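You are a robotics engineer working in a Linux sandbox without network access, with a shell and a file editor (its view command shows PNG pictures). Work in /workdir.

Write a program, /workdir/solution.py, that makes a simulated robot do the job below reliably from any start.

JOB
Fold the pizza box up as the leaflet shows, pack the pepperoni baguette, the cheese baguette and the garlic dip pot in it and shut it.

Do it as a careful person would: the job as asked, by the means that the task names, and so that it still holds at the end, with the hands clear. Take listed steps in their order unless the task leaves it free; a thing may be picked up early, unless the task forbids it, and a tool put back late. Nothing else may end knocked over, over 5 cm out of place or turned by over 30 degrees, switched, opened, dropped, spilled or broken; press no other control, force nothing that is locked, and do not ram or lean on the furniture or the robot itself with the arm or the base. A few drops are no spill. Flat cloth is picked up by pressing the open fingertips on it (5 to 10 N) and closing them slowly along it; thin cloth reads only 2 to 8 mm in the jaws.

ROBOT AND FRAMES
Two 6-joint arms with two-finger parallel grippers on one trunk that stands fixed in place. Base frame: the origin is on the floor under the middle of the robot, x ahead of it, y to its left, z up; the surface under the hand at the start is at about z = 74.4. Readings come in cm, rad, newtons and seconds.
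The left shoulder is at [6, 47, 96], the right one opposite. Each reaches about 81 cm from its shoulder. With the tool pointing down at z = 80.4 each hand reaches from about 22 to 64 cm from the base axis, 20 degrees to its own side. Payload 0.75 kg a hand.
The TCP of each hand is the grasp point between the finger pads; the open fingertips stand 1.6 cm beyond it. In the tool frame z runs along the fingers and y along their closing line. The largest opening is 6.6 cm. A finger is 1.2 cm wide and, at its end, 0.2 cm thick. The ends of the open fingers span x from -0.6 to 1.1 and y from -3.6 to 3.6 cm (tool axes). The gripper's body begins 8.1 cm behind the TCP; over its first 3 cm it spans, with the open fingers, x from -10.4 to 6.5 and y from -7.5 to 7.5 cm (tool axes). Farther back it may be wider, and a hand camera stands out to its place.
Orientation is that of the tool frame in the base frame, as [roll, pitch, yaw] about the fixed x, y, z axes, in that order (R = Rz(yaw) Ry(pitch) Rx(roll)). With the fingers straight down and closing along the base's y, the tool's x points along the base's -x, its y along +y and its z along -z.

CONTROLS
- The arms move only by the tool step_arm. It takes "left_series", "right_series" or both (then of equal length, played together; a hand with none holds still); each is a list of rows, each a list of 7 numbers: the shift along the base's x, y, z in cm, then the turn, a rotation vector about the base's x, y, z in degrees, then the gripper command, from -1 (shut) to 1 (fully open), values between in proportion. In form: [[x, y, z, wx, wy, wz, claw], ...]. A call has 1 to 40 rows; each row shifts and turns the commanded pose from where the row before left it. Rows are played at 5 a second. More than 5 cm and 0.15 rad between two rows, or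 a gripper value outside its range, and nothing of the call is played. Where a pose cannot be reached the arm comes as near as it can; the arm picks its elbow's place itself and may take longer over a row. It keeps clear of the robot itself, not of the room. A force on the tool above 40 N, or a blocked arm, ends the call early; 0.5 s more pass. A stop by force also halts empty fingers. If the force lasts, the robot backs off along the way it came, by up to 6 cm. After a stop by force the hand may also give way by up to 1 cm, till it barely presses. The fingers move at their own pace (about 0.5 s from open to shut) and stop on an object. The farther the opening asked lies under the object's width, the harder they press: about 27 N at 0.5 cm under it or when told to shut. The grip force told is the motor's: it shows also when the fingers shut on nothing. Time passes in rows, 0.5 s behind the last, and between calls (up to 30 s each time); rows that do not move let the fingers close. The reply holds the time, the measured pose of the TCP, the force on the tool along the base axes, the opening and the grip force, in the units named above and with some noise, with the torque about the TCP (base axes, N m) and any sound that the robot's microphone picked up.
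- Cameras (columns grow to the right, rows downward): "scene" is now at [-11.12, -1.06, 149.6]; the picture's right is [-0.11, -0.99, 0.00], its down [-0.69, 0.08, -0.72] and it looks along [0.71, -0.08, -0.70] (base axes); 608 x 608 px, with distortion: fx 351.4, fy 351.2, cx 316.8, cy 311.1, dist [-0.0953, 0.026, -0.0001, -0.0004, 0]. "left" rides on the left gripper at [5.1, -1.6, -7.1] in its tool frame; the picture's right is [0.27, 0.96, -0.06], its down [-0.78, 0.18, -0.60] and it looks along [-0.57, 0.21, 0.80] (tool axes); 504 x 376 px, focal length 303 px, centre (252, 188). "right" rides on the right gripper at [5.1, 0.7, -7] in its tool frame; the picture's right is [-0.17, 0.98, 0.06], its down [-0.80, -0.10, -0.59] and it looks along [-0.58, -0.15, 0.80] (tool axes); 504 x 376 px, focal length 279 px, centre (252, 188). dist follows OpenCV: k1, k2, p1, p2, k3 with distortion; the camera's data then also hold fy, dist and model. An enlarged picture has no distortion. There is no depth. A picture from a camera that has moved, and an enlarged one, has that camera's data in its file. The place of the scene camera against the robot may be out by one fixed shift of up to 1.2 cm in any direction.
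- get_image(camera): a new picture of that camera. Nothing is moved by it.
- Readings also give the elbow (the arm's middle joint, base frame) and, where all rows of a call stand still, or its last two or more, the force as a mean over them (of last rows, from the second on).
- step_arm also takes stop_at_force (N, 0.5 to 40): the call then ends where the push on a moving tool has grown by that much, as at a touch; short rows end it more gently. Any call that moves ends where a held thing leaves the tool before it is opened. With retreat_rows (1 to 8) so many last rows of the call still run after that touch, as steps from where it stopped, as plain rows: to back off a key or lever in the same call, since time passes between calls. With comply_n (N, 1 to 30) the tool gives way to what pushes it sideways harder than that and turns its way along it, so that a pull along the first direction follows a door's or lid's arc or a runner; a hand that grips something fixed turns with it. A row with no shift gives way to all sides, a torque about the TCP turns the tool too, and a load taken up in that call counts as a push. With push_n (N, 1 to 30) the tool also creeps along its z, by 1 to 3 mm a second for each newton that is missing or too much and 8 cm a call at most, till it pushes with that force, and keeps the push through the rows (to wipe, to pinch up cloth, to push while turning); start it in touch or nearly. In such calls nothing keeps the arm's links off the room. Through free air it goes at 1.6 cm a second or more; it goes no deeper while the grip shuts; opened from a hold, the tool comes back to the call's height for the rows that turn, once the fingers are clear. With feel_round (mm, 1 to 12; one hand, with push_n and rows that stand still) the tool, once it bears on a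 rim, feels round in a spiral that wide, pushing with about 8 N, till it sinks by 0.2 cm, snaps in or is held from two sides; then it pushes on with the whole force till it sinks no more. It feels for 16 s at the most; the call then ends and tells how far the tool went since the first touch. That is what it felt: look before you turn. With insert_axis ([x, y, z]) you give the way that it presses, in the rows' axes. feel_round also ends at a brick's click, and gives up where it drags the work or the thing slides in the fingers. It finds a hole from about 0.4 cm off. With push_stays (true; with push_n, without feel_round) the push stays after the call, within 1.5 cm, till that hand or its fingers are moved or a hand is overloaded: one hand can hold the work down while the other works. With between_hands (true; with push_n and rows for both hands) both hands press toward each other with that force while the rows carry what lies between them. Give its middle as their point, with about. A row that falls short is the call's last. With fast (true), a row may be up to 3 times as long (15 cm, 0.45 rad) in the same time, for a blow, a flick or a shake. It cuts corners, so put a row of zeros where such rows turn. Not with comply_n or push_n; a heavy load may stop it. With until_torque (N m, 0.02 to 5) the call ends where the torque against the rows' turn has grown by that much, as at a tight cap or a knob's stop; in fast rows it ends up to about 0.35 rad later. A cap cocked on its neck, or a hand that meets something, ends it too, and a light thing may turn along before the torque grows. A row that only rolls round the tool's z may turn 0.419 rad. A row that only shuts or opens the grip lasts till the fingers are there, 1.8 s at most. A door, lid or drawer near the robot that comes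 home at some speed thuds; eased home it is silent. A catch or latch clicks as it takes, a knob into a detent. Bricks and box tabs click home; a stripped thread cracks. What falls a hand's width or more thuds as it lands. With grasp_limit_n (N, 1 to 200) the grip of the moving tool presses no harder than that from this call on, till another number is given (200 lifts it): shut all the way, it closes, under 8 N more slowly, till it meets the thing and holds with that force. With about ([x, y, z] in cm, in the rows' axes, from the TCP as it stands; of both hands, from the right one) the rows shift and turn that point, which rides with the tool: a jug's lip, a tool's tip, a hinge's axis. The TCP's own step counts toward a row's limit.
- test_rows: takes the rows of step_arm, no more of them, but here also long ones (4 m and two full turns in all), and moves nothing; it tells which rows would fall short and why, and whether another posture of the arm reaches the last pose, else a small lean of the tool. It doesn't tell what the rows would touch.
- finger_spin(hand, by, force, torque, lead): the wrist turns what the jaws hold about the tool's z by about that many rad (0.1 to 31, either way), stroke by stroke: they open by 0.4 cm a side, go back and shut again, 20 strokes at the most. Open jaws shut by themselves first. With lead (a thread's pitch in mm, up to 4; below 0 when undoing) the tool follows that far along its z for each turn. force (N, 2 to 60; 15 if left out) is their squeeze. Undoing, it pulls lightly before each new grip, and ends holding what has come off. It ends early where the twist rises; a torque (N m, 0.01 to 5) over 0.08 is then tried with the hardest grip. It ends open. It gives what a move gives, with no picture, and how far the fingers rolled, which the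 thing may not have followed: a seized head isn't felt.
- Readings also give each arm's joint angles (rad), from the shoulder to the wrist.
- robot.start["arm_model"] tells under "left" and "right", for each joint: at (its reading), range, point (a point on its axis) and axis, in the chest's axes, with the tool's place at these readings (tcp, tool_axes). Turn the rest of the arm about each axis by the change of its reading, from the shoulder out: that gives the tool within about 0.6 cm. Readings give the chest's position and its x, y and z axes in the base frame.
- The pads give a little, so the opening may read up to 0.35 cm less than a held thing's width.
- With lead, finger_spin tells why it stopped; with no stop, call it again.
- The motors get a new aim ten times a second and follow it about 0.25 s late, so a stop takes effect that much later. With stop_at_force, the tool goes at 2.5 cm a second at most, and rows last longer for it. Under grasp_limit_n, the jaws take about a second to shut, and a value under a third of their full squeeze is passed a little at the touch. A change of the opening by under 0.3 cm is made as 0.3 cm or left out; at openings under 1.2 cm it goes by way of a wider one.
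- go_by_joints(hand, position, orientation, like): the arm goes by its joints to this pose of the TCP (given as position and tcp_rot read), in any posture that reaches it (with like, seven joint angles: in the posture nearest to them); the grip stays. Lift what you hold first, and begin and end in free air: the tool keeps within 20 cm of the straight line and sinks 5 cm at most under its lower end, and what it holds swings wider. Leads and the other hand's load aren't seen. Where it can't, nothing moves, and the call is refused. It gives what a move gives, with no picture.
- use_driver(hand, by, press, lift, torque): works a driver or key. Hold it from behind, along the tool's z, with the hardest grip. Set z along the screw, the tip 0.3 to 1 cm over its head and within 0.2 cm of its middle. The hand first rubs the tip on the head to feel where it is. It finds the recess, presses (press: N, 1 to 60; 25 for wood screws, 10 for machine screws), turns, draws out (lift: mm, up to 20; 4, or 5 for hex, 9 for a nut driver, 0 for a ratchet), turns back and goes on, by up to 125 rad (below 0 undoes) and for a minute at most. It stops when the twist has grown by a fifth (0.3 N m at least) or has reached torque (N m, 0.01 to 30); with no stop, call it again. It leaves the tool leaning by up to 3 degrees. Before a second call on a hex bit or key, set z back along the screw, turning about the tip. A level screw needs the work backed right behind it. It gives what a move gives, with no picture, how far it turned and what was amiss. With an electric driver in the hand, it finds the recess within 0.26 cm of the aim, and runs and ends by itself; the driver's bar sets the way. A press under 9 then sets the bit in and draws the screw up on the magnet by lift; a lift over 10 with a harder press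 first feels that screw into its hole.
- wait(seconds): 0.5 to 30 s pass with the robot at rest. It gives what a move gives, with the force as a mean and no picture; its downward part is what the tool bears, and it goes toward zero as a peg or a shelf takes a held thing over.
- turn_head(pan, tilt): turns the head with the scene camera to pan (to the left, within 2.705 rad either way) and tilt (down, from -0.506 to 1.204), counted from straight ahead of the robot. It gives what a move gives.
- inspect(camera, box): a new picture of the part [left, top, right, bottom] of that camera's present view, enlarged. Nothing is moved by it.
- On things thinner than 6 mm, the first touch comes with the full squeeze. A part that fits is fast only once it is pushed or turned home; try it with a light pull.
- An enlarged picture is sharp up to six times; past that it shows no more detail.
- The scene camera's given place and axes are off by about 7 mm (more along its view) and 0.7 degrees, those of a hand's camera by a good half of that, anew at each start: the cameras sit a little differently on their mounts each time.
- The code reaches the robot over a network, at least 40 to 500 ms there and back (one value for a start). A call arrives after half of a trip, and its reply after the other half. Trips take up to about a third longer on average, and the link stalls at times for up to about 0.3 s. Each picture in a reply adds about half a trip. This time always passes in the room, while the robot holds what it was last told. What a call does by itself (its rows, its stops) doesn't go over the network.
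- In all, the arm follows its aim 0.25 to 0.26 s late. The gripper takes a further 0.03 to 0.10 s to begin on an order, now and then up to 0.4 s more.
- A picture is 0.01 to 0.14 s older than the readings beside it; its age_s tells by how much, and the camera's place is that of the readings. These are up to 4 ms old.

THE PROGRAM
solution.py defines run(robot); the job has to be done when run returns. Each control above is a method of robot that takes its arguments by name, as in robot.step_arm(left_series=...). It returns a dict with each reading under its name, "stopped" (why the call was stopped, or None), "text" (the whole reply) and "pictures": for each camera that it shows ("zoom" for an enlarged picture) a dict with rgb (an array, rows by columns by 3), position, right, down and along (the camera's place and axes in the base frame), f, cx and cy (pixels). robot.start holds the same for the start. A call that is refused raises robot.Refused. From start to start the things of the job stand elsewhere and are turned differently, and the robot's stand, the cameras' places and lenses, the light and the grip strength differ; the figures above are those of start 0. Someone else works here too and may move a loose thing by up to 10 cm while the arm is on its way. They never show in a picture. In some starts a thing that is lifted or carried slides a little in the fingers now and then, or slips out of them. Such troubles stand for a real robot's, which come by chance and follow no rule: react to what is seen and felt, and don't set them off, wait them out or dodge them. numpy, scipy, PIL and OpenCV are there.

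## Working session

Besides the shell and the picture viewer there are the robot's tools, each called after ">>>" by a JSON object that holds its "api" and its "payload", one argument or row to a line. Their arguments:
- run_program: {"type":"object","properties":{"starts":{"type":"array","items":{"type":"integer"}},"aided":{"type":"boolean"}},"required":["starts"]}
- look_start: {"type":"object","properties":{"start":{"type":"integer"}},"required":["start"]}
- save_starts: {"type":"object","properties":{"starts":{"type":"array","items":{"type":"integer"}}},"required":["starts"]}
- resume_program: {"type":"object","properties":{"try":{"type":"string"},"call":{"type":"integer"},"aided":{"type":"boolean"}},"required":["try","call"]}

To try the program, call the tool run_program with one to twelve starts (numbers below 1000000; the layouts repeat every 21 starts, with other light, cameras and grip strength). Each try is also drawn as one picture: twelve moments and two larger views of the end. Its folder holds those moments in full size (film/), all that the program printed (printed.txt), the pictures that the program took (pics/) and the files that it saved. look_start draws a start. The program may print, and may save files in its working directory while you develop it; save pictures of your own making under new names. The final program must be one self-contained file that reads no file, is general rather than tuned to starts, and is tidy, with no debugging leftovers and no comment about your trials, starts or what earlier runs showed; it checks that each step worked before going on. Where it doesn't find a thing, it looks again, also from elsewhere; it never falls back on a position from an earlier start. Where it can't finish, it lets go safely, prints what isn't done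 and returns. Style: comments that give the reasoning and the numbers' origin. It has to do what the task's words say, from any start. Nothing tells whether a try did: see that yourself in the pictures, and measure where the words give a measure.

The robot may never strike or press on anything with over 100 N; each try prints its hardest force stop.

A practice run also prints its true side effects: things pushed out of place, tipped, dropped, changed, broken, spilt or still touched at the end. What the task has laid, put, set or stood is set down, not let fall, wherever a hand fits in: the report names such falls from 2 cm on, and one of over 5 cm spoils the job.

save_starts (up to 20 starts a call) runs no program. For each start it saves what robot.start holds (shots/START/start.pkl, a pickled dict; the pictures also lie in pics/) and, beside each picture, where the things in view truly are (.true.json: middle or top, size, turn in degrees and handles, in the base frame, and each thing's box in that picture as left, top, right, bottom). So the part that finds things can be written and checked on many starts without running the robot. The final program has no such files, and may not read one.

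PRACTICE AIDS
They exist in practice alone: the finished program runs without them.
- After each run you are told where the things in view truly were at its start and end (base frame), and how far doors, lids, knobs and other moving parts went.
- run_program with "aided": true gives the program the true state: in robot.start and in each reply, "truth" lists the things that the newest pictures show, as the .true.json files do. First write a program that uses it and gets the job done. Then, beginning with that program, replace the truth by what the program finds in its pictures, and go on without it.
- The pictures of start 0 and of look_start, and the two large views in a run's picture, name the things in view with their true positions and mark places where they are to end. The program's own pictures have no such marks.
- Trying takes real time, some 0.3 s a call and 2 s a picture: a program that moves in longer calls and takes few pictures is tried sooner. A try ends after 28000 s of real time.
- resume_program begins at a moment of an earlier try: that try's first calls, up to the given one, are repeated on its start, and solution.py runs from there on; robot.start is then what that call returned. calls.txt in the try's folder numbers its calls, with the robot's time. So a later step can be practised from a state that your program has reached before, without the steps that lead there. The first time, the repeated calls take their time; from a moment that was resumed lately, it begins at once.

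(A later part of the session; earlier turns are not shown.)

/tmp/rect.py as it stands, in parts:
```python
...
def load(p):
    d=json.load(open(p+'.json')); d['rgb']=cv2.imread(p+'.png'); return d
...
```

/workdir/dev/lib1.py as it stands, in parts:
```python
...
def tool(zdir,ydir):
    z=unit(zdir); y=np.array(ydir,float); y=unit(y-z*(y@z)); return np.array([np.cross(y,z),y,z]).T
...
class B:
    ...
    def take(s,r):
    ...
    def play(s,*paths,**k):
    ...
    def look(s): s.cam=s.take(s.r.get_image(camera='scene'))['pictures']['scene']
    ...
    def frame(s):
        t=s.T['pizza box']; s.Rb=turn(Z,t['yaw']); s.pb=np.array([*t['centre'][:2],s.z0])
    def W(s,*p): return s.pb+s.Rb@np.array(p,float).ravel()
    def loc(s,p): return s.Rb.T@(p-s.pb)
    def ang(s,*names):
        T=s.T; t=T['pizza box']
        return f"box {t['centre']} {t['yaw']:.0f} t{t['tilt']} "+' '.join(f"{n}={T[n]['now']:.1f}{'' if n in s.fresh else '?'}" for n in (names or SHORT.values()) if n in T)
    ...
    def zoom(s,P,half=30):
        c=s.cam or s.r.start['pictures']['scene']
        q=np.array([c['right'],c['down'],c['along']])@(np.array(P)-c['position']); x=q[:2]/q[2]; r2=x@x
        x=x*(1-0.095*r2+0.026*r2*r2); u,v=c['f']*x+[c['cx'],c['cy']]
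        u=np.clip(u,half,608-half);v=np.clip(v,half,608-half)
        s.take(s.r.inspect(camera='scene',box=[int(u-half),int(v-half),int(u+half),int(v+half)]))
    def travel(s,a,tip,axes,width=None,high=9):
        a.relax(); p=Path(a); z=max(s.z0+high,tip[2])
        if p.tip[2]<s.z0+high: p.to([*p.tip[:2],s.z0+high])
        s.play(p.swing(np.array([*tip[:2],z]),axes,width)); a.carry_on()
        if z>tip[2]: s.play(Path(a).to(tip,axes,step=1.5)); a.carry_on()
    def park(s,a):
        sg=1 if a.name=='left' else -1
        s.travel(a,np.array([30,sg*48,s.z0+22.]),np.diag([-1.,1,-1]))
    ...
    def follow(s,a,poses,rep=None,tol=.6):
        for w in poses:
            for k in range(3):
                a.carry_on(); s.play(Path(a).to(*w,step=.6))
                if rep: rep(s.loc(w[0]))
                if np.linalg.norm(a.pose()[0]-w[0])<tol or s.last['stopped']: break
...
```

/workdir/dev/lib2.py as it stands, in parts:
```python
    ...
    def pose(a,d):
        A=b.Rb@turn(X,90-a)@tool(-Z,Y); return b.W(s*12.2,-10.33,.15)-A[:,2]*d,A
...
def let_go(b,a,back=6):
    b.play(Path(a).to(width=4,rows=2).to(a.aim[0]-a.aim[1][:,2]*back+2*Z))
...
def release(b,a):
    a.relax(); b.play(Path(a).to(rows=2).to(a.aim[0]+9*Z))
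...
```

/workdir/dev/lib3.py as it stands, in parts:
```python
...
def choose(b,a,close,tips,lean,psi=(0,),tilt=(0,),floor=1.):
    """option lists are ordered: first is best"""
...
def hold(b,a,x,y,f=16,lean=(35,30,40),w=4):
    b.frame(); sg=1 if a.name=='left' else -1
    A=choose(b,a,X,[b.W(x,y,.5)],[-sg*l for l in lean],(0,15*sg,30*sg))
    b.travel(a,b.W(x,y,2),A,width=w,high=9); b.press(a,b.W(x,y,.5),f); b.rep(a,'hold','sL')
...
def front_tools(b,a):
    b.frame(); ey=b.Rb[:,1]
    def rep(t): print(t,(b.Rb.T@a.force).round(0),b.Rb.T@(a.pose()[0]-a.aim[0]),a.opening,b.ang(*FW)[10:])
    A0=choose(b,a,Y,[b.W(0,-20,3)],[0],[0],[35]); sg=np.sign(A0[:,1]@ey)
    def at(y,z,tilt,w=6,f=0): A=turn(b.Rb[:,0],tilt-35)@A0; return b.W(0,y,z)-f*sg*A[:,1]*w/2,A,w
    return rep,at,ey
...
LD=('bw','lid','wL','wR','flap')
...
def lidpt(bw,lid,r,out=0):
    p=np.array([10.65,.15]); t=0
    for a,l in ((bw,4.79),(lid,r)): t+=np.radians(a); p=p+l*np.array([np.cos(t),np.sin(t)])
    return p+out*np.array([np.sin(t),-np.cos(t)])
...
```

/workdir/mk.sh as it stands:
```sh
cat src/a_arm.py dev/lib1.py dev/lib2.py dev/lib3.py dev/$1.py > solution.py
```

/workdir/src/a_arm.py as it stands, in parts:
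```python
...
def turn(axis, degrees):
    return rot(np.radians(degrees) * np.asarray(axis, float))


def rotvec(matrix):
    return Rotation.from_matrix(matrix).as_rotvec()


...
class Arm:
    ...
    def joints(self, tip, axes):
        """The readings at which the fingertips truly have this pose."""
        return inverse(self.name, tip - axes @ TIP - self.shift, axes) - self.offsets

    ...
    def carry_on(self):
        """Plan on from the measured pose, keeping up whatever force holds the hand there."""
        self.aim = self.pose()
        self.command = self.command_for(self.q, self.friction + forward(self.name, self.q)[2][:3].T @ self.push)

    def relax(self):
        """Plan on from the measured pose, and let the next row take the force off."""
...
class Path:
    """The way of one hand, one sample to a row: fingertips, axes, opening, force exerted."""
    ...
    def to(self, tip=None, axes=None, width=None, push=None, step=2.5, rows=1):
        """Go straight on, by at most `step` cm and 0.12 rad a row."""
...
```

```bash
cd /workdir && grep -n get_image runs/046_start0/calls.txt | tail -5; sed -n 1,60p dev/vis0.py
```

```text
243:243 659.1 s get_image
267:267 709.0 s get_image
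291:291 752.7 s get_image
310:310 822.5 s get_image
312:312 823.9 s get_image
import numpy as np, cv2
from scipy.spatial.transform import Rotation as Rot
from scipy.optimize import least_squares
def mirror(p): return [(-x,y) for x,y in reversed(p)]
def sym(p): return p+mirror(p)
PANELS={
 'base':(None,None,None,sym([(10.17,-10.66),(10.17,10.65)])),
 'front':('base',(0,-10.66),(-1,0),sym([(10.25,-15.46),(10.25,-10.66)])),
 'top':('front',(0,-15.46),(-1,0),sym([(9.9,-16.15),(9.9,-15.46)])),
 'inner':('top',(0,-16.15),(-1,0),sym([(3.75,-20.65),(4.0,-20.95),(7.15,-20.95),(7.4,-20.65),(9.6,-20.65),(9.9,-16.15)])),
 'back':('base',(0,10.65),(1,0),sym([(10.25,10.65),(10.25,15.44)])),
 'lid':('back',(0,15.44),(1,0),sym([(9.85,15.44),(9.85,35.74)])),
 'flap':('lid',(0,35.74),(1,0),sym([(9.3,35.74),(8.1,39.75)])),
}
for s,n in((1,'R'),(-1,'L')):
    m=(lambda p:p) if s>0 else mirror
    PANELS['side'+n]=('base',(s*10.17,0),(0,-s),m([(10.17,-10.33),(14.97,-10.33),(14.97,10.32),(10.17,10.32)]))
    PANELS['fear'+n]=('side'+n,(0,-10.33),(-1,0),m([(10.45,-16.2),(13.75,-16.2),(14.8,-14.25),(14.8,-10.33),(10.45,-10.33)]))
    PANELS['bear'+n]=('side'+n,(0,10.32),(1,0),m([(10.45,10.32),(14.8,10.32),(14.8,13.8),(13.75,15.75),(10.45,15.75)]))
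    PANELS['wing'+n]=('lid',(s*9.7,0),(0,-s),m([(9.7,15.95),(10.6,16.15),(11.5,16.75),(12.5,18.0),(13.7,20.4),(13.7,33.5),(9.7,35.1)]))
def frames(ang):
    F={'base':(np.eye(3),np.array([0,0,0.15]))}
    for n,(par,pv,ax,_) in PANELS.items():
        if par is None: continue
        R=Rot.from_rotvec(np.radians(ang.get(n,0))*np.array([*ax,0.])).as_matrix(); p=np.array([*pv,0.]); R0,t0=F[par]
        F[n]=(R0@R,t0+R0@(p-R@p))
    return F
def samples(step=0.5):
    out=[]
    for k,(n,(_,_,_,poly)) in enumerate(PANELS.items()):
        P=np.array(poly)
        for a,b in zip(P,np.roll(P,-1,0)):
            L=np.linalg.norm(b-a); m=int(L/step); d=(b-a)/L
            for t in (np.arange(m)+.5)/max(m,1): out.append([k,*(a+t*(b-a)),*d])
    return np.array(out)
S=samples()
def camR(c): return np.array([c['right'],c['down'],c['along']]).T
def proj(c,P,R=None,t=None):
    q=(P-(c['position'] if t is None else t))@(camR(c) if R is None else R); x=q[...,:2]/np.maximum(q[...,2:],0.1)
    if 'dist' in c:
        r2=(x*x).sum(-1,keepdims=True); x=x*(1+c['dist'][0]*r2+c['dist'][1]*r2*r2)
    return x*[c['f'],c.get('fy',c['f'])]+[c['cx']-.5,c['cy']-.5]
def fit_flat(c,Rb,pb,prior=(1.0,0.08),dbg=None):
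    rgb=cv2.GaussianBlur(c['rgb'].astype('f4'),(0,0),0.8); lum=rgb.mean(2)
    ch=(rgb[...,0]-rgb[...,2])/(rgb.sum(2)+20)
    card=np.median(ch[(ch>0.09)&(lum>60)]); cl=np.median(lum[(ch>0.09)&(lum>60)])
    dark=cv2.dilate(cv2.morphologyEx((lum<0.55*cl).astype('u1'),cv2.MORPH_OPEN,np.ones((7,7))),np.ones((5,5)))
    P=np.c_[S[:,1:3],np.zeros(len(S))]; N=np.c_[S[:,4],-S[:,3],np.zeros(len(S))]
    polys=[np.array(v[3],'f4') for v in PANELS.values()]
    free=np.array([all(cv2.pointPolygonTest(p,tuple((a+0.6*n)[:2]),False)<0 for p in polys) for a,n in zip(P,N)])
    P=P[free]@Rb.T+pb; N=N[free]@Rb.T; D=np.cross([0,0,1],N)
    P[:,2]+=0.3*(((c['position']-P)*N).sum(1)<0)
    R0=camR(c); t0=np.array(c['position']); x=np.zeros(6); piv=t0+R0[:,2]*10
    def cam(x): Q=Rot.from_rotvec(x[3:]).as_matrix(); return Q@R0,piv+Q@(t0-piv)+x[:3]
    for rad in (30,20,12,6,4,3):
        u=proj(c,P,*cam(x)); d=proj(c,P+0.05*D,*cam(x))-u; n=np.c_[d[:,1],-d[:,0]]; n/=np.linalg.norm(n,axis=1,keepdims=True)
        n*=np.sign(((proj(c,P+0.05*N,*cam(x))-u)*n).sum(1))[:,None]
        k=np.arange(-rad-3,rad+3.1,.5); G=(u[:,None]+k[None,:,None]*n[:,None]).astype('f4')
        def get(im,v): return cv2.remap(im.astype('f4'),G[...,0],G[...,1],cv2.INTER_LINEAR,borderValue=v)
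        C=get(ch,0)/card; Lm=get(lum,0)/cl; bad=get(dark,1)>0.01
```

```bash
cd /workdir && cat > dev/lib4.py <<'E'
def fold_flap(b,a,h,wait=5,top=122):
    b.look(); b.frame(); ex,ey=b.Rb.T[:2]
    def rep(t): print(t,(b.Rb.T@a.force).round(0),b.Rb.T@(a.pose()[0]-a.aim[0]),b.ang(*LD)[4:])
    A0=choose(b,a,Y,[b.W(0,38,1.5)],[0],[0],[-50]); sg=np.sign(A0[:,1]@ey); r=3.1
    def at(y,z,tilt,w=6): A=turn(ex,50-tilt)@A0; return b.W(0,35.74+y,z)-sg*A[:,1]*w/2,A,w
    b.travel(a,*at(7,1.5,50),high=11); b.follow(a,[at(2.8,.65,50)],tol=.2); rep('under')
    hold(b,h,0,25,lean=(45,),w=3); b.play(Path(h).to(push=h.push+3*ey)); rep('held'); a.carry_on(); p=Path(a)
    for t,tilt in ((25,45),(45,35),(65,25),(90,35)): t=np.radians(t); p.to(*at(r*np.cos(t),r*np.sin(t),tilt,3),push=6*(Z*np.cos(t)-ey*np.sin(t)),step=.4)
    b.play(p); rep('pushed')
    for t in (105,top):
        a.carry_on(); t=np.radians(t); b.play(Path(a).to(*at(r*np.cos(t),r*np.sin(t)+.2,25,3),push=7*(Z*np.cos(t)-ey*np.sin(t)),rows=3)); rep(round(np.degrees(t)))
    b.take(b.r.wait(seconds=wait)); a.relax(); p=Path(a)
    for t in np.radians([100,80,55]): p.to(*at(r*np.cos(t),r*np.sin(t)+.3,25,3),step=.8)
    b.play(p.to(*at(3.5,3.5,25,3)).to(p.tip+5*Z)); release(b,h); rep('off')
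def shift_box(b,a,d):
    rep,at,ey=front_tools(b,a)
    b.travel(a,*at(-10.3,7,0,3.5)); b.follow(a,[at(-10.3,2.5,0,3.5)]); b.play(Path(a).to(width=0,rows=3)); a.carry_on()
    b.play(Path(a).to(a.aim[0]+d,step=.8)); let_go(b,a)
def lift_lid(b,a,h):
    b.look(); b.frame(); ex,ey=b.Rb.T[:2]
    def rep(t): print(t,(b.Rb.T@a.force).round(0),b.Rb.T@(a.pose()[0]-a.aim[0]),b.ang('bw','lid','flap','beL')[4:])
    A=choose(b,h,X,[b.W(-10.2,2,3.2)],[30]); b.travel(h,b.W(-10.2,2,7),A,width=3); b.follow(h,[(b.W(-10.2,2,3.2),A)]); b.play(Path(h).to(width=0,rows=4).to(push=-4*Z))
    A0=choose(b,a,Y,[b.W(0,35,1.5)],[0],[0],[-50]); sg=np.sign(A0[:,1]@ey)
    def at(y,z,tilt,w=6): A=turn(ex,50-tilt)@A0; return b.W(0,y,z)-sg*A[:,1]*w/2,A,w
    b.travel(a,*at(41,1.5,50,6.6),high=11); b.follow(a,[at(34.5,.65,50,6.6)],tol=.2); rep('under')
    for s in ((13,10,18.8,55,6.6),(25,20,18.3,55,6.6),(45,30,18.3,65,6.6),(65,40,18.3,85,6.6),(65,40,14,85,0),(75,30,8,85,0),(90,30,8,80,0),(90,45,10,65,0)):
        a.carry_on(); b.play(Path(a).to(*at(*lidpt(*s[:3],.3),*s[3:]),step=1.5)); rep(s[:2])
        if s[:2]==(90,30): h.relax(); let_go(b,h); b.park(h); b.look()
    a.carry_on(); b.play(Path(a).to(*at(*lidpt(90,65,11,.3),50,0),step=1)); rep('down')
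def tuck(b,a,h):
    b.look(); rep,at,ey=front_tools(b,a); ex=b.Rb[:,0]
    def rep(t): print(t,(b.Rb.T@a.force).round(0),b.Rb.T@(a.pose()[0]-a.aim[0]),b.ang('bw','lid','flap','beL')[4:])
    b.travel(a,*at(*lidpt(90,65,17.5,2),45,6.6,1),high=14); b.follow(a,[at(*lidpt(90,68,17.5,.3),45,6.6,1)]); rep('cap')
    h.relax(); b.play(Path(h).to(h.aim[0]+4*Z+4*ey)); rep('L off')
    A=choose(b,h,X,[b.W(0,11.3,3.8)],[-45]); b.travel(h,b.W(0,14,3.8),A,width=5,high=12); b.look(); b.frame(); b.follow(h,[(b.W(0,11.3,3.8),A)],tol=.15); rep('backed')
    def corner(lid,flap):
        t=np.radians(90+lid+flap); lo=lidpt(90,lid,20.3)+2.9*np.array([np.cos(t),np.sin(t)])+.2*np.array([np.sin(t),-np.cos(t)])
        t=np.radians(90+lid); n=np.array([np.sin(t),-np.cos(t)]); w=(lidpt(90,lid,18,.25)-lo)@n/(n.sum()*.7071)
        return at(*lo,45,w,-1)
    for s in ((72,70),(73,90),(74,106),(77,106),(80,104),(81,103)):
        a.carry_on(); b.play(Path(a).to(*corner(*s),push=(s[1]-65)/8*ey,step=.5,rows=3)); rep(s)
    b.zoom(b.W(0,-5,3),90)
    a.carry_on(); b.play(Path(a).to(*at(*lidpt(90,81,17.8,.25),30,4,1),push=0*Z,rows=3).to(*at(*lidpt(90,81,17.8,.3),20,0,1),rows=3)); rep('in')
    for l in (85,88,91,92.5):
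        a.carry_on(); b.play(Path(a).to(*at(*lidpt(90,l,17.8,.3),20,0,1),push=-4*Z,step=.5,rows=3)); rep(l)
    b.take(b.r.wait(seconds=30)); release(b,a); rep('off'); b.play(Path(h).to(h.aim[0]+3*ey)); b.park(a); b.park(h); b.look(); print(b.ang())
    for i in range(3): b.take(b.r.wait(seconds=30)); rep('wait')
    b.zoom(b.W(0,0,3),90); b.look()
E
echo 'cat src/a_arm.py dev/lib1.py dev/lib2.py dev/lib3.py dev/lib4.py dev/$1.py > solution.py' > mk.sh
cat > dev/e35.py <<'E'
def run(robot):
    b=B(robot,0,74.38); b.look(); b.frame(); L,R=b.L,b.R
    fold_flap(b,L,R); b.park(L); shift_box(b,R,7*Y)
    lift_lid(b,L,R); tuck(b,R,L)
E
sh mk.sh e35
```

```text
(no output)
```

>>> {"api": "resume_program", "payload": {
  "try": "046_start0",
  "call": 290,
  "aided": true
}}

```text
start 0: the program ran to its end; ended at 1035 s after 79 calls; force stops 0; side effects: none; picture: runs/049_start0/film.png
truly, at the start (base frame, cm): pizza box middle [41.9, -10.1, 74.5], turned -8.0 degrees; pepperoni baguette middle [44.8, -55.5, 75.6], turned -104.0 degrees; pizza box inside top [41.9, -10.0, 74.7], turned -8.0 degrees; cheese baguette middle [33.3, -50.2, 75.6], turned -112.0 degrees; garlic dip pot middle [41.2, 39.2, 75.5], turned -126.0 degrees; pizza box left back ear middle [31.2, 4.5, 74.5], turned to 0.0 degrees (shut 90.0, open 0.0); pizza box left side middle [29.4, -8.4, 74.5], turned to 0.0 degrees (shut 90.0, open 0.0); pizza box back wall middle [43.6, 2.8, 74.5], turned to -0.0 degrees (shut 90.0, open 0.0); pizza box left lid wing middle [33.9, 17.1, 74.5], turned to 0.0 degrees (shut 90.0, open 0.0); pizza box inner wall middle [39.3, -28.5, 74.5], turned to 0.0 degrees (shut 90.0, open 0.0); pizza box wall top middle [39.7, -25.8,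 74.5], turned to 0.0 degrees (shut 90.0, open 0.0); baking tray middle [40.0, -52.2, 74.9], turned 73.0 degrees; pizza box front wall middle [40.1, -23.1, 74.5], turned to -0.0 degrees (shut 90.0, open 0.0); pizza box lid middle [45.3, 15.2, 74.5], turned to 0.0 degrees (shut 90.0, open 0.0); pizza box left front ear middle [27.6, -21.6, 74.5], turned to -0.0 degrees (shut 90.0, open 0.0); pizza box right back ear middle [56.0, 1.1, 74.5], turned to 0.0 degrees (shut 90.0, open 0.0)
truly, at the end (base frame, cm): pizza box middle [35.6, -29.9, 74.5], turned -22.0 degrees; pepperoni baguette middle [44.8, -55.5, 75.6], turned -104.0 degrees; pizza box inside top [35.6, -29.8, 74.7], turned -22.0 degrees; cheese baguette middle [33.3, -50.2, 75.6], turned -112.0 degrees; garlic dip pot middle [41.2, 39.2, 75.5], turned -126.0 degrees; pizza box wall top middle [31.6, -39.5, 79.4], turned to 83.1 degrees (shut 90.0, open 0.0); pizza box front wall middle [31.5, -39.8, 77.0], turned to 89.4 degrees (shut 90.0, open 0.0); pizza box inner wall middle [31.8, -39.2, 77.1], turned to 96.0 degrees (shut 90.0, open 0.0); baking tray middle [40.0, -52.3, 74.9], turned 73.0 degrees; pizza box right side middle [45.0, -33.8, 77.0], turned to 89.5 degrees (shut 90.0, open 0.0); pizza box left side middle [26.1, -26.1, 77.0], turned to 89.1 degrees (shut 90.0, open 0.0); pizza box right back ear middle [46.3, -23.4, 77.0], turned to 93.3 degrees (shut 90.0, open 0.0); pizza box left back ear middle [32.6, -17.4, 77.0], turned to 87.1 degrees (shut 90.0, open 0.0); pizza box back wall middle [40.4, -18.2, 75.8], turned to 31.3 degrees (shut 90.0, open 0.0); pizza box right lid wing middle [52.5, -13.4, 85.1], turned to 101.1 degrees (shut 90.0, open 0.0); pizza box lid middle [44.2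, -9.0, 83.4], turned to 7.6 degrees (shut 90.0, open 0.0)
truly, parts that move: pizza box left back ear turns from 90 (shut) to 0 (open) degrees: 0 at the start, 0 to 92.5 on the way, 87.1 at the end; pizza box left side turns from 90 (shut) to 0 (open) degrees: 0 at the start, 0 to 89.3 on the way, 89.1 at the end; pizza box back wall turns from 90 (shut) to 0 (open) degrees: -0 at the start, -0 to 87.7 on the way, 31.3 at the end; pizza box left lid wing turns from 90 (shut) to 0 (open) degrees: 0 at the start, 0 to 172 on the way, 100.8 at the end; pizza box inner wall turns from 90 (shut) to 0 (open) degrees: 0 at the start, 0 to 97.4 on the way, 96 at the end; pizza box wall top turns from 90 (shut) to 0 (open) degrees: 0 at the start, 0 to 83.1 on the way, 83.1 at the end; pizza box front wall turns from 90 (shut) to 0 (open) degrees: -0 at the start, -0 to 89.7 on the way, 89.4 at the end; pizza box lid turns from 90 (shut) to 0 (open) degrees: 0 at the start, 0 to 23.1 on the way, 7.6 at the end
bw=47.9 lid=10.5 flap=75.9 beL=87.1?
  chose left (-45, 0, 0, -1, np.float64(6.37))
  ! left hand out of reach, approached as far as the arm can row 3 (row 3: joint 2 at its end (1 is at the shoulder); short by 0.5 cm and 0.0 rad)
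STOP left hand out of reach, approached as far as the arm can
  ! left hand out of reach, approached as far as the arm can row 1 (row 1: joint 2 at its end (1 is at the shoulder); short by 0.5 cm and 0.0 rad)
STOP left hand out of reach, approached as far as the arm can
  ! left hand out of reach, approached as far as the arm can row 1 (row 1: joint 2 at its end (1 is at the shoulder); short by 0.6 cm and 0.017 rad)
STOP left hand out of reach, approached as far as the arm can
backed [1. 1. 5.] [0.11 0.06 0.14] [35.9, -29.9, 74.5] -24 t0 bw=52.1 lid=10.6 flap=75.9? beL=87.1
(72, 70) [ 9.  3. -6.] [-0.06  0.15  0.14] [35.8, -29.9, 74.5] -24 t0 bw=52.2 lid=10.6 flap=75.9? beL=87.1
(73, 90) [-5. -2.  4.] [0.1  0.35 0.11] [35.8, -29.9, 74.5] -24 t0 bw=52.2 lid=10.6 flap=75.9? beL=87.1
(74, 106) [ 2. -1.  6.] [-0.22  0.11 -0.01] [35.8, -29.9, 74.5] -24 t0 bw=52.2 lid=10.6 flap=75.9? beL=87.1
(77, 106) [ 0. -0.  4.] [-0.05  0.03 -0.  ] [35.8, -29.9, 74.5] -24 t0 bw=52.2 lid=10.6 flap=75.9? beL=87.1
(80, 104) [ 1. -0.  5.] [-0.01 -0.07 -0.08] [35.8, -29.9, 74.5] -24 t0 bw=52.2 lid=10.6 flap=75.9? beL=87.1
(81, 103) [ 0. -1.  8.] [ 0.07 -0.02  0.06] [35.8, -29.9, 74.5] -24 t0 bw=52.2 lid=10.6 flap=75.9? beL=87.1
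in [ 1.  0. -8.] [ 0.18 -0.55 -0.15] [35.7, -29.9, 74.5] -23 t0 bw=51.8 lid=10.6 flap=75.9? beL=87.1
85 [-4. -3.  3.] [-0.43 -0.35 -0.45] [35.7, -29.9, 74.5] -23 t0 bw=51.8 lid=10.6 flap=75.9? beL=87.1
88 [-1. -0.  5.] [-0.    0.01  0.02] [35.7, -29.9, 74.5] -23 t0 bw=51.8 lid=10.6 flap=75.9? beL=87.1
91 [2. 2. 5.] [0.09 0.06 0.14] [35.7, -29.9, 74.5] -23 t0 bw=51.8 lid=10.6 flap=75.9? beL=87.1
92.5 [ 0. -1.  4.] [ 0.01 -0.03 -0.02] [35.7, -29.9, 74.5] -23 t0 bw=51.8 lid=10.6 flap=75.9? beL=87.1
off [ 1.  0. -8.] [-0.07 -0.08 -0.12] [35.7, -29.9, 74.5] -23 t0 bw=51.8 lid=10.6 flap=75.9? beL=87.1
box [35.6, -29.9, 74.5] -22 t0 sL=89.1 sR=89.5 beL=87.1 beR=93.3 fw=89.4 top=83.1 in=96.0 bw=31.3 lid=7.6 wL=100.8? wR=101.1 flap=75.9?
wait [ 2.  2. -6.] [ 0.03 -0.11  0.08] [35.6, -29.9, 74.5] -22 t0 bw=31.3 lid=7.6 flap=75.9? beL=87.1
wait [ 1.  1. -6.] [ 0.03 -0.11  0.08] [35.6, -29.9, 74.5] -22 t0 bw=31.3 lid=7.6 flap=75.9? beL=87.1
wait [ 1.  1. -6.] [ 0.04 -0.11  0.09] [35.6, -29.9, 74.5] -22 t0 bw=31.3 lid=7.6 flap=75.9? beL=87.1
```

```bash
cd /workdir && head -32 runs/049_start0/printed.txt | cut -c1-170; sed -n 290,335p runs/049_start0/calls.txt | tr '\n' ';'
```

```text
  chose left (0, 0, -50, 1, np.float64(0.0))
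under [-7.  3.  5.] [ 0.08  0.01 -0.16] [41.2, -16.8, 74.5] -1 t0 bw=2.2 lid=2.3 wL=101.0 wR=101.4 flap=0.5
  chose right (45, 0, 0, -1, np.float64(0.0))
hold [ 0.08 25.21  0.71] e [ 0.01 -0.01 -0.  ] F [-6. -6. 30.] w 3.02 box [41.2, -16.7, 75.0] -1 t2 sL=89.2
held [-6.  3.  2.] [ 0.08  0.05 -0.33] [41.2, -16.7, 75.0] -1 t2 bw=1.9 lid=0.4 wL=100.9 wR=101.4 flap=14.2
pushed [2. 1. 4.] [-0.13 -0.62  0.43] [41.2, -16.7, 75.0] -1 t2 bw=1.9 lid=0.4 wL=100.9 wR=101.4 flap=102.3
105 [-9.  9.  5.] [-0.34 -0.16  0.04] [41.2, -16.7, 75.0] -1 t2 bw=1.9 lid=0.4 wL=100.9 wR=101.4 flap=109.6
122 [-10.   7.   7.] [-0.38 -0.17 -0.34] [41.2, -16.7, 75.0] -1 t2 bw=1.9 lid=0.4 wL=100.9 wR=101.4 flap=129.8
off [-0. -1. -8.] [-0.01 -0.54  0.29] [41.2, -16.7, 74.5] -1 t0 bw=1.9 lid=2.2 wL=100.9 wR=101.4 flap=76.0
  chose right (0, 0, 35, 1, np.float64(0.0))
  chose right (30, 0, 0, -1, np.float64(0.0))
  chose left (0, 0, -50, 1, np.float64(0.0))
under [-3.  0.  4.] [-0.16 -0.02 -0.11] [41.1, -9.9, 74.5] -2 t0 bw=1.9 lid=2.6 flap=76.0 beL=92.5
(13, 10) [-1. -0. -8.] [ 0.01  0.01 -0.01] [41.1, -9.9, 74.5] -2 t0 bw=11.3 lid=12.0 flap=76.0 beL=92.5
(25, 20) [ 1. -0. -9.] [ 0.31  0.19 -0.43] [41.1, -9.9, 74.5] -2 t0 bw=22.6 lid=20.8 flap=76.0 beL=92.5
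(45, 30) [-10.   6.   1.] [ 0.06 -0.1   0.03] [41.1, -9.9, 74.5] -2 t0 bw=50.1 lid=23.1 flap=76.0 beL=92.5
(65, 40) [-11.  11.   3.] [ 0.38  0.37 -0.3 ] [41.2, -10.1, 74.5] -3 t0 bw=77.3 lid=22.1 flap=76.0 beL=92.5
(65, 40) [ 2. -1.  5.] [-0.34 -0.23  0.32] [41.2, -10.2, 74.5] -3 t0 bw=78.9 lid=19.9 flap=75.9 beL=92.5
(75, 30) [-9.  6.  7.] [-0.06  0.02  0.01] [41.2, -10.2, 74.5] -3 t0 bw=79.7 lid=18.1 flap=75.9 beL=92.5
(90, 30) [-10.  17.   8.] [1.8  1.56 0.22] [41.6, -11.5, 74.5] -8 t0 bw=87.7 lid=8.3 flap=75.9 beL=92.5
(90, 45) [ 2. -0. -8.] [ 0.21  0.21 -0.17] [36.1, -22.9, 74.5] -18 t0 bw=52.6 lid=11.0 flap=75.9 beL=86.9
down [-13.  12.   4.] [-0.05  0.05 -0.08] [35.7, -25.1, 74.5] -18 t0 bw=58.8 lid=13.0 flap=75.9 beL=87.1
  chose right (0, 0, 35, 1, np.float64(0.0))
cap [2. 0. 5.] [0.12 0.05 0.15] [35.6, -25.4, 74.5] -18 t0 bw=58.3 lid=12.5 flap=75.9 beL=87.1
L off [1. 0. 4.] [0.12 0.05 0.14] [35.5, -25.5, 74.5] -18 t0 bw=47.9 lid=10.5 flap=75.9 beL=87.1?
  chose left (-45, 0, 0, -1, np.float64(6.37))
  ! left hand out of reach, approached as far as the arm can row 3 (row 3: joint 2 at its end (1 is at the shoulder); short by 0.5 cm and 0.0 rad)
STOP left hand out of reach, approached as far as the arm can
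  ! left hand out of reach, approached as far as the arm can row 1 (row 1: joint 2 at its end (1 is at the shoulder); short by 0.5 cm and 0.0 rad)
STOP left hand out of reach, approached as far as the arm can
  ! left hand out of reach, approached as far as the arm can row 1 (row 1: joint 2 at its end (1 is at the shoulder); short by 0.6 cm and 0.017 rad)
STOP left hand out of reach, approached as far as the arm can
290 752.2 s step_arm;291 752.7 s get_image;292 753.4 s get_image;293 755.8 s step_arm;294 757.8 s step_arm;295 760.2 s step_arm;296 761.8 s step_arm;297 763.8 s step_arm;298 766.0 s step_arm;299 767.3 s step_arm;300 768.5 s step_arm;301 772.0 s step_arm;302 773.6 s step_arm;303 775.1 s step_arm;304 781.1 s wait;305 784.2 s step_arm;306 786.6 s step_arm;307 789.7 s step_arm;308 795.1 s step_arm;309 796.5 s step_arm;310 799.1 s step_arm;311 801.0 s step_arm;312 803.8 s step_arm;313 806.2 s step_arm;314 806.6 s get_image;315 812.3 s step_arm;316 813.6 s step_arm;317 816.2 s step_arm;318 818.8 s step_arm;319 822.8 s step_arm;320 824.8 s step_arm;321 828.0 s step_arm;322 829.1 s step_arm;323 830.3 s step_arm;324 832.6 s step_arm;325 834.7 s step_arm;326 837.4 s step_arm;327 839.8 s step_arm;328 841.8 s step_arm;329 843.5 s step_arm;330 845.1 s step_arm;331 847.4 s step_arm;332 851.6 s step_arm;333 852.0 s get_image;334 853.8 s step_arm;335 855.6 s step_arm;
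```

```bash
cd /workdir && python3 -c "
import json
for t in json.load(open('shots/0/pics/000_scene.true.json')):
    if 'pizza' not in str(t): print(t)
" 2>&1 | cut -c1-330 | head -20; ls shots/0 shots/0/pics
```

```text
time_s
things
shots/0:
pics
start.pkl

shots/0/pics:
000_left.json
000_left.png
000_left.true.json
000_right.json
000_right.png
000_right.true.json
000_scene.json
000_scene.png
000_scene.true.json
```

```bash
cd /workdir && python3 -c "
import json
for t in json.load(open('shots/0/pics/000_scene.true.json'))['things']:
    if 'pizza box ' not in t['name'] or 'inside' in t['name']: print(t)
" 2>&1 | cut -c1-300 | head -20
```

```text
{'name': 'pizza box', 'centre': [41.9, -10.1, 74.5], 'size': [20.3, 21.3, 0.3], 'yaw': -8.0, 'tilt': 0, 'foot_top_z': [74.4, 74.7], 'box': [285, 343, 376, 410]}
{'name': 'pepperoni baguette', 'centre': [44.8, -55.5, 75.6], 'size': [12.4, 4.8, 1.7], 'yaw': -104.0, 'tilt': 0, 'foot_top_z': [74.8, 76.4], 'box': [469, 336, 514, 353]}
{'name': 'pizza box inside', 'top': [41.9, -10.0, 74.7], 'size': [17.6, 17.6], 'yaw': -8.0}
{'name': 'cheese baguette', 'centre': [33.3, -50.2, 75.6], 'size': [12.4, 4.8, 1.7], 'yaw': -112.0, 'tilt': 0, 'foot_top_z': [74.8, 76.4], 'box': [467, 369, 519, 393]}
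{'name': 'garlic dip pot', 'centre': [41.2, 39.2, 75.5], 'size': [4.6, 4.6, 2.3], 'yaw': -126.0, 'tilt': 0, 'foot_top_z': [74.4, 76.7], 'box': [122, 381, 143, 400]}
{'name': 'baking tray', 'centre': [40.0, -52.2, 74.9], 'size': [16.4, 20.6, 0.9], 'yaw': 73.0, 'tilt': 0, 'foot_top_z': [74.4, 75.3], 'box': [453, 329, 527, 399]}
```

```bash
cd /workdir && cat >> dev/lib4.py <<'E'
def pack(b,a,name,x,y,psi,close=X,g=4):
    b.look(); b.frame(); t=b.T[name]; c=np.array([*t['centre'][:2],t['foot_top_z'][0]+.45]); d=turn(Z,t['yaw'])@Y if 'bag' in name else b.Rb@close
    A=min((tool(-Z,s*d) for s in (1,-1)),key=lambda A:abs(a.joints(c,A)[5]))
    def rep(s): print(s,a.opening,b.last[a.name+'_gripper_force'],b.loc(np.array(b.T[name]['centre'])),b.T[name]['tilt'],b.T[name]['size'])
    b.travel(a,c+3*Z,A,width=6.6); b.follow(a,[(c,A)],tol=.15); a.carry_on(); b.play(Path(a).to(width=0).to(rows=5),grasp_limit_n=g); rep('grip')
    d=b.Rb@turn(Z,psi)@close; A=min((tool(-Z,s*d) for s in (1,-1)),key=lambda Q:np.linalg.norm(rotvec(Q@A.T)))
    b.travel(a,b.W(x,y,3),A,high=9); b.follow(a,[(b.W(x,y,.8),A)],tol=.15); rep('down'); a.carry_on()
    b.play(Path(a).to(width=min(6.6,a.opening+1)).to(rows=2).to(a.aim[0]+8*Z),grasp_limit_n=200); rep('off')
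def lift_lid(b,a,h):
    b.look(); b.frame(); ex,ey=b.Rb.T[:2]
    def rep(t): print(t,(b.Rb.T@a.force).round(0),b.Rb.T@(a.pose()[0]-a.aim[0]),b.ang('bw','lid','flap','beL')[4:])
    A=b.Rb@turn(X,45)@tool(-Z,X); assert A[2,0]>0; b.travel(h,b.W(-10.2,-3,7),A,width=2.5); b.follow(h,[(b.W(-10.2,-3,3),A)]); b.play(Path(h).to(width=0,rows=4).to(push=-8*Z))
    A0=choose(b,a,Y,[b.W(0,35,1.5)],[0],[0],[-50]); sg=np.sign(A0[:,1]@ey)
    def at(y,z,tilt,w=6): A=turn(ex,50-tilt)@A0; return b.W(0,y,z)-sg*A[:,1]*w/2,A,w
    b.travel(a,*at(41,1.5,50,6.6),high=11); b.follow(a,[at(34.5,.65,50,6.6)],tol=.2); rep('under')
    for s in ((13,10,18.8,55,6.6),(25,20,18.3,55,6.6),(45,30,18.3,65,6.6),(65,40,18.3,85,6.6),(75,32,14,85,0),(90,30,13,75,0),(90,40,13,65,0)):
        a.carry_on(); b.play(Path(a).to(*at(*lidpt(*s[:3],.3),*s[3:]),step=1.5)); rep(s[:2])
    b.take(b.r.wait(seconds=10)); h.relax(); b.play(Path(h).to(width=2.5,rows=2).to(h.aim[0]-h.aim[1][:,2]*10)); b.park(h); b.look(); rep('free')
    a.carry_on(); b.play(Path(a).to(*at(*lidpt(90,65,12,.3),50,0),step=.5)); rep('down')
E
cat > dev/e36.py <<'E'
def run(robot):
    b=B(robot,0,74.38); b.look(); b.frame(); L,R=b.L,b.R; b.park(R)
    pack(b,R,'pepperoni baguette',4.3,-1.3,-8); b.park(R); pack(b,R,'cheese baguette',-4.3,-1.3,8); b.park(R)
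    pack(b,L,'garlic dip pot',0,6.2,0,Y); b.park(L)
    lift_lid(b,L,R); tuck(b,R,L)
E
sh mk.sh e36
```

```text
(no output)
```

>>> {"api": "resume_program", "payload": {
  "try": "049_start0",
  "call": 314,
  "aided": true
}}

```text
start 0: the program ran to its end; ended at 1141 s after 94 calls; force stops 0; side effects: pizza pan was pushed out of place; pizza box lid is still touched; pizza box flap is still touched; picture: runs/050_start0/film.png
truly, at the start (base frame, cm): pizza box middle [41.9, -10.1, 74.5], turned -8.0 degrees; pepperoni baguette middle [44.8, -55.5, 75.6], turned -104.0 degrees; pizza box inside top [41.9, -10.0, 74.7], turned -8.0 degrees; cheese baguette middle [33.3, -50.2, 75.6], turned -112.0 degrees; garlic dip pot middle [41.2, 39.2, 75.5], turned -126.0 degrees; pizza box left back ear middle [31.2, 4.5, 74.5], turned to 0.0 degrees (shut 90.0, open 0.0); pizza box left side middle [29.4, -8.4, 74.5], turned to 0.0 degrees (shut 90.0, open 0.0); pizza box back wall middle [43.6, 2.8, 74.5], turned to -0.0 degrees (shut 90.0, open 0.0); pizza box left lid wing middle [33.9, 17.1, 74.5], turned to 0.0 degrees (shut 90.0, open 0.0); pizza box inner wall middle [39.3, -28.5, 74.5], turned to 0.0 degrees (shut 90.0, open 0.0); pizza box wall top middle [39.7, -25.8, 74.5], turned to 0.0 degrees (shut 90.0, open 0.0); baking tray middle [40.0, -52.2, 74.9], turned 73.0 degrees; pizza box front wall middle [40.1, -23.1, 74.5], turned to -0.0 degrees (shut 90.0, open 0.0); pizza box lid middle [45.3, 15.2, 74.5], turned to 0.0 degrees (shut 90.0, open 0.0); pizza box left front ear middle [27.6, -21.6, 74.5], turned to -0.0 degrees (shut 90.0, open 0.0); pizza box right back ear middle [56.0, 1.1, 74.5], turned to 0.0 degrees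 (shut 90.0, open 0.0)
truly, at the end (base frame, cm): pizza box middle [30.3, -42.5, 76.8], turned 1.0 degrees; pepperoni baguette middle [34.3, -42.2, 77.8], turned -96.0 degrees; cheese baguette middle [32.5, -61.5, 75.6], turned -93.0 degrees; pizza box lid flap middle [30.8, -47.8, 98.2], turned to -50.3 degrees (shut 90.0, open 0.0); pizza box lid middle [30.5, -39.8, 90.0], turned to 54.8 degrees (shut 90.0, open 0.0); pizza box left lid wing middle [21.1, -41.4, 88.9], turned to 100.2 degrees (shut 90.0, open 0.0); pizza box right lid wing middle [39.9, -41.0, 88.6], turned to 100.6 degrees (shut 90.0, open 0.0); pizza box wall top middle [30.7, -53.6, 79.5], turned to 84.1 degrees (shut 90.0, open 0.0); pizza box inner wall middle [30.6, -52.8, 77.3], turned to 95.0 degrees (shut 90.0, open 0.0); pizza box left side middle [20.2, -43.2, 79.3], turned to 89.3 degrees (shut 90.0, open 0.0); pizza box front wall middle [30.6, -53.5, 77.1], turned to 89.4 degrees (shut 90.0, open 0.0); pizza box right side middle [40.6, -42.7, 79.0], turned to 89.5 degrees (shut 90.0, open 0.0); pizza box back wall middle [30.2, -31.9, 81.3], turned to 75.6 degrees (shut 90.0, open 0.0); pizza box left back ear middle [22.7, -33.0, 81.3], turned to 88.7 degrees (shut 90.0, open 0.0); pizza box right back ear middle [37.6, -32.6, 81.1], turned to 89.0 degrees (shut 90.0, open 0.0); baking tray middle [39.6, -61.3, 74.9], turned 92.0 degrees
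truly, parts that move: pizza box left back ear turns from 90 (shut) to 0 (open) degrees: 0 at the start, 0 to 92.5 on the way, 88.7 at the end; pizza box left side turns from 90 (shut) to 0 (open) degrees: 0 at the start, 0 to 89.3 on the way, 89.3 at the end; pizza box back wall turns from 90 (shut) to 0 (open) degrees: -0 at the start, -0 to 90.6 on the way, 75.6 at the end; pizza box left lid wing turns from 90 (shut) to 0 (open) degrees: 0 at the start, 0 to 101 on the way, 100.2 at the end; pizza box inner wall turns from 90 (shut) to 0 (open) degrees: 0 at the start, 0 to 97.4 on the way, 95 at the end; pizza box wall top turns from 90 (shut) to 0 (open) degrees: 0 at the start, 0 to 84.1 on the way, 84.1 at the end; pizza box front wall turns from 90 (shut) to 0 (open) degrees: -0 at the start, -0 to 89.7 on the way, 89.4 at the end; pizza box lid turns from 90 (shut) to 0 (open) degrees: 0 at the start, 0 to 93.2 on the way, 54.8 at the end
1 flap=75.9 beL=92.5
(90, 30) [-10.  10.   5.] [ 0.03  0.12 -0.03] [41.3, -9.8, 74.5] -2 t0 bw=90.6 lid=27.6 flap=75.9 beL=92.5
(90, 40) [-10.  10.   4.] [ 0.11  0.16 -0.12] [41.3, -9.8, 74.5] -2 t0 bw=90.6 lid=37.9 flap=75.9 beL=92.5
free [-9. 11.  4.] [ 0.06  0.08 -0.16] [41.3, -9.9, 74.5] -2 t0 bw=90.6 lid=38.2 flap=75.9 beL=92.5
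down [-12.  13.   4.] [-0.14 -0.02  0.04] [41.3, -9.9, 74.5] -2 t0 bw=90.6 lid=63.0 flap=75.9 beL=92.5
  chose right (0, 0, 35, 1, np.float64(0.0))
cap [1. 1. 5.] [-0.07  0.08  0.09] [41.4, -9.6, 74.5] -2 t0 bw=90.6 lid=67.4 flap=76.4 beL=92.5
L off [2. 1. 6.] [-0.08  0.07  0.06] [41.4, -9.6, 74.5] -2 t0 bw=90.6 lid=67.5 flap=76.4 beL=92.5
  chose left (-45, 0, 0, -1, np.float64(0.0))
backed [2. 1. 5.] [-0.08  0.06  0.04] [41.4, -9.6, 74.5] -2 t0 bw=90.6 lid=67.5 flap=76.4 beL=92.5
(72, 70) [ 8.  6. -4.] [-0.17  0.57  0.64] [41.4, -10.8, 74.5] -2 t0 bw=90.6 lid=65.8 flap=82.2 beL=92.5
(73, 90) [-8. -7.  6.] [0.27 0.11 0.12] [41.8, -10.2, 74.5] -1 t0 bw=85.3 lid=75.2 flap=76.7 beL=89.2
(74, 106) [ -7. -10.   8.] [ 0.32 -0.24  0.09] [42.0, -9.6, 74.5] -2 t0 bw=85.6 lid=76.8 flap=73.3 beL=89.2
(77, 106) [ 3. -7.  9.] [ 0.17 -0.28 -0.06] [41.9, -9.3, 74.5] -2 t0 bw=86.1 lid=80.0 flap=68.4 beL=89.3
(80, 104) [ -7. -10.   8.] [ 0.2  -0.11  0.07] [41.8, -8.9, 74.5] -2 t0 bw=86.4 lid=82.3 flap=64.9 beL=89.3
(81, 103) [ 5. -7. 14.] [ 0.22 -0.08  0.35] [41.8, -8.9, 74.5] -2 t0 bw=86.4 lid=82.4 flap=65.0 beL=89.3
in [ -9. -14.   3.] [-0.14 -1.5  -1.36] [41.9, -8.7, 74.5] -1 t0 bw=87.0 lid=88.3 flap=-67.5 beL=89.4
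85 [ 1. -8.  6.] [ 0.12 -1.1  -0.91] [42.2, -8.4, 74.5] -1 t0 bw=87.2 lid=90.3 flap=-69.1 beL=89.4
88 [  3. -12.   5.] [ 0.22 -0.49 -0.2 ] [42.4, -7.8, 74.5] -2 t0 bw=87.3 lid=90.9 flap=-68.2 beL=89.4
91 [ -9. -21.   5.] [ 0.41 -0.34  0.02] [42.5, -7.6, 74.5] -2 t0 bw=87.4 lid=92.8 flap=-69.9 beL=89.4
92.5 [  4. -15.  13.] [ 0.42 -0.26  0.34] [42.5, -7.5, 74.5] -2 t0 bw=87.4 lid=93.1 flap=-70.3 beL=89.4
off [ 1.  1. -6.] [0.96 0.41 1.06] [43.6, -10.1, 74.5] -2 t0 bw=83.7 lid=67.2 flap=-38.7 beL=89.1
box [30.2, -42.5, 76.8] 2 t11 sL=89.3 sR=89.5 beL=88.7 beR=89.1 fw=89.4 top=84.1 in=95.0 bw=75.7 lid=54.8 wL=100.2 wR=100.6 flap=-50.3
wait [ 9.  1. -0.] [-0.1  -0.09 -0.01] [30.3, -42.5, 76.8] 2 t11 bw=75.7 lid=54.8 flap=-50.3 beL=88.7
wait [7. 1. 0.] [-0.1  -0.09 -0.01] [30.3, -42.5, 76.8] 1 t11 bw=75.6 lid=54.8 flap=-50.3 beL=88.7
wait [ 7.  1. -1.] [-0.11 -0.1  -0.02] [30.3, -42.5, 76.8] 1 t11 bw=75.6 lid=54.8 flap=-50.3 beL=88.7
```

```bash
cd /workdir && head -18 runs/050_start0/printed.txt | cut -c1-150; grep -n -E "get_image|inspect|wait" runs/050_start0/calls.txt | tail -16 | cut -d: -f2 | tr '\n' ';'; ls runs/050_start0/pics | grep zoom
```

```text
grip 4.66 3.9 [  5.49 -45.54   1.22] 0 [12.4, 4.8, 1.7]
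down 4.67 3.4 [ 4.24 -1.15  1.12] 0 [12.4, 4.8, 1.7]
off 5.66 0.1 [ 4.24 -1.15  1.12] 0 [12.4, 4.8, 1.7]
grip 5.66 2.9 [ -6.39 -40.65   1.22] 0 [12.4, 4.8, 1.7]
down 0.0 0.0 [ -6.39 -40.65   1.22] 0 [12.4, 4.8, 1.7]
off 0.99 0.0 [ -6.39 -40.65   1.22] 0 [12.4, 4.8, 1.7]
grip 4.08 4.6 [-1.81 49.07  1.12] 0 [4.6, 4.6, 2.3]
  ! left hand out of reach, approached as far as the arm can row 19 (row 19: joint 2 at its end (1 is at the shoulder); short by 0.7 cm and 0.0 rad)
STOP left hand out of reach, approached as far as the arm can
  ! left hand out of reach, approached as far as the arm can row 1 (row 1: joint 2 at its end (1 is at the shoulder); short by 0.4 cm and 0.017 rad)
STOP left hand out of reach, approached as far as the arm can
  ! left hand out of reach, approached as far as the arm can row 1 (row 1: joint 2 at its end (1 is at the shoulder); short by 0.8 cm and 0.017 rad)
STOP left hand out of reach, approached as far as the arm can
  ! left hand out of reach, approached as far as the arm can row 1 (row 1: joint 2 at its end (1 is at the shoulder); short by 0.8 cm and 0.017 rad)
STOP left hand out of reach, approached as far as the arm can
down 4.06 4.2 [-1.36  7.56  2.12] 0 [4.6, 4.6, 2.3]
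  ! left hand out of reach, approached as far as the arm can row 7 (row 7: joint 2 at its end (1 is at the shoulder); short by 1.0 cm and 0.0 rad)
STOP left hand out of reach, approached as far as the arm can
317 811.5 s get_image;331 846.5 s get_image;344 880.3 s get_image;356 909.8 s get_image;371 954.7 s wait;374 961.9 s get_image;376 965.7 s get_image;383 980.7 s get_image;392 994.1 s inspect;398 1033.7 s wait;403 1046.5 s get_image;404 1077.7 s wait;405 1108.7 s wait;406 1139.6 s wait;407 1140.1 s inspect;408 1140.8 s get_image;451_zoom.json
451_zoom.png
468_zoom.json
468_zoom.png
```

View /workdir/runs/050_start0/pics/451_zoom.png

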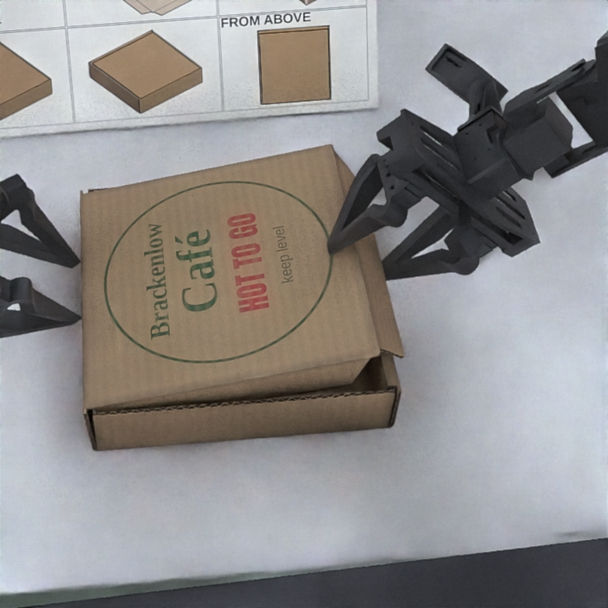

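```bash
cd /workdir && cat >> dev/lib4.py <<'E'
def tuck(b,a,h,f0=76):
    b.look(); rep,at,ey=front_tools(b,a); ex=b.Rb[:,0]
    def rep(t): print(t,(b.Rb.T@a.force).round(0),b.Rb.T@(a.pose()[0]-a.aim[0]),b.ang('bw','lid','flap','beL')[4:])
    def corner(lid,flap,up=0,r=2.6):
        t=np.radians(90+lid+flap); lo=lidpt(90,lid,20.3)+r*np.array([np.cos(t),np.sin(t)])+.2*np.array([np.sin(t),-np.cos(t)])
        d=lidpt(90,lid,17.8,.25)-lo
        return at(lo[0],lo[1]+up,np.degrees(np.arctan2(d[1],d[0])),np.hypot(*d),-1)
    b.travel(a,*corner(65,f0-15,3),high=16); b.follow(a,[corner(67,f0-15)]); rep('cap')
    h.relax(); b.play(Path(h).to(h.aim[0]+4*Z+4*ey)); rep('L off')
    A=choose(b,h,X,[b.W(0,11.3,3.8)],[-45]); b.travel(h,b.W(0,14,3.8),A,width=5,high=12); b.look(); b.frame(); b.follow(h,[(b.W(0,11.3,3.8),A)],tol=.15); rep('backed')
    for s in ((72,f0),(73,90),(74,106),(77,106),(79.5,104)):
        a.carry_on(); b.play(Path(a).to(*corner(*s),push=(s[1]-f0)/8*ey,step=.5,rows=3)); rep(s)
    b.zoom(b.W(0,-5,3),90)
    a.carry_on(); b.play(Path(a).to(*at(*lidpt(90,80,17.8,.25),0,6,1),push=0*Z,rows=3).to(*at(*lidpt(90,81,17.8,.3),0,0,1),rows=3)); rep('in')
    for l in (85,88,91,92.5):
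        a.carry_on(); b.play(Path(a).to(*at(*lidpt(90,l,17.8,.2),0,0,1),push=-4*Z,step=.5,rows=3)); rep(l)
    b.take(b.r.wait(seconds=30)); release(b,a); rep('off'); b.play(Path(h).to(h.aim[0]+3*ey)); release(b,a); b.park(a); b.park(h); b.look(); print(b.ang())
    for i in range(3): b.take(b.r.wait(seconds=30)); rep('wait')
    b.zoom(b.W(0,0,3),90); b.look()
E
cat > dev/e37.py <<'E'
def run(robot):
    b=B(robot,0,74.38); b.look(); b.frame(); L,R=b.L,b.R
    tuck(b,R,L)
E
sh mk.sh e37
```

```text
(no output)
```

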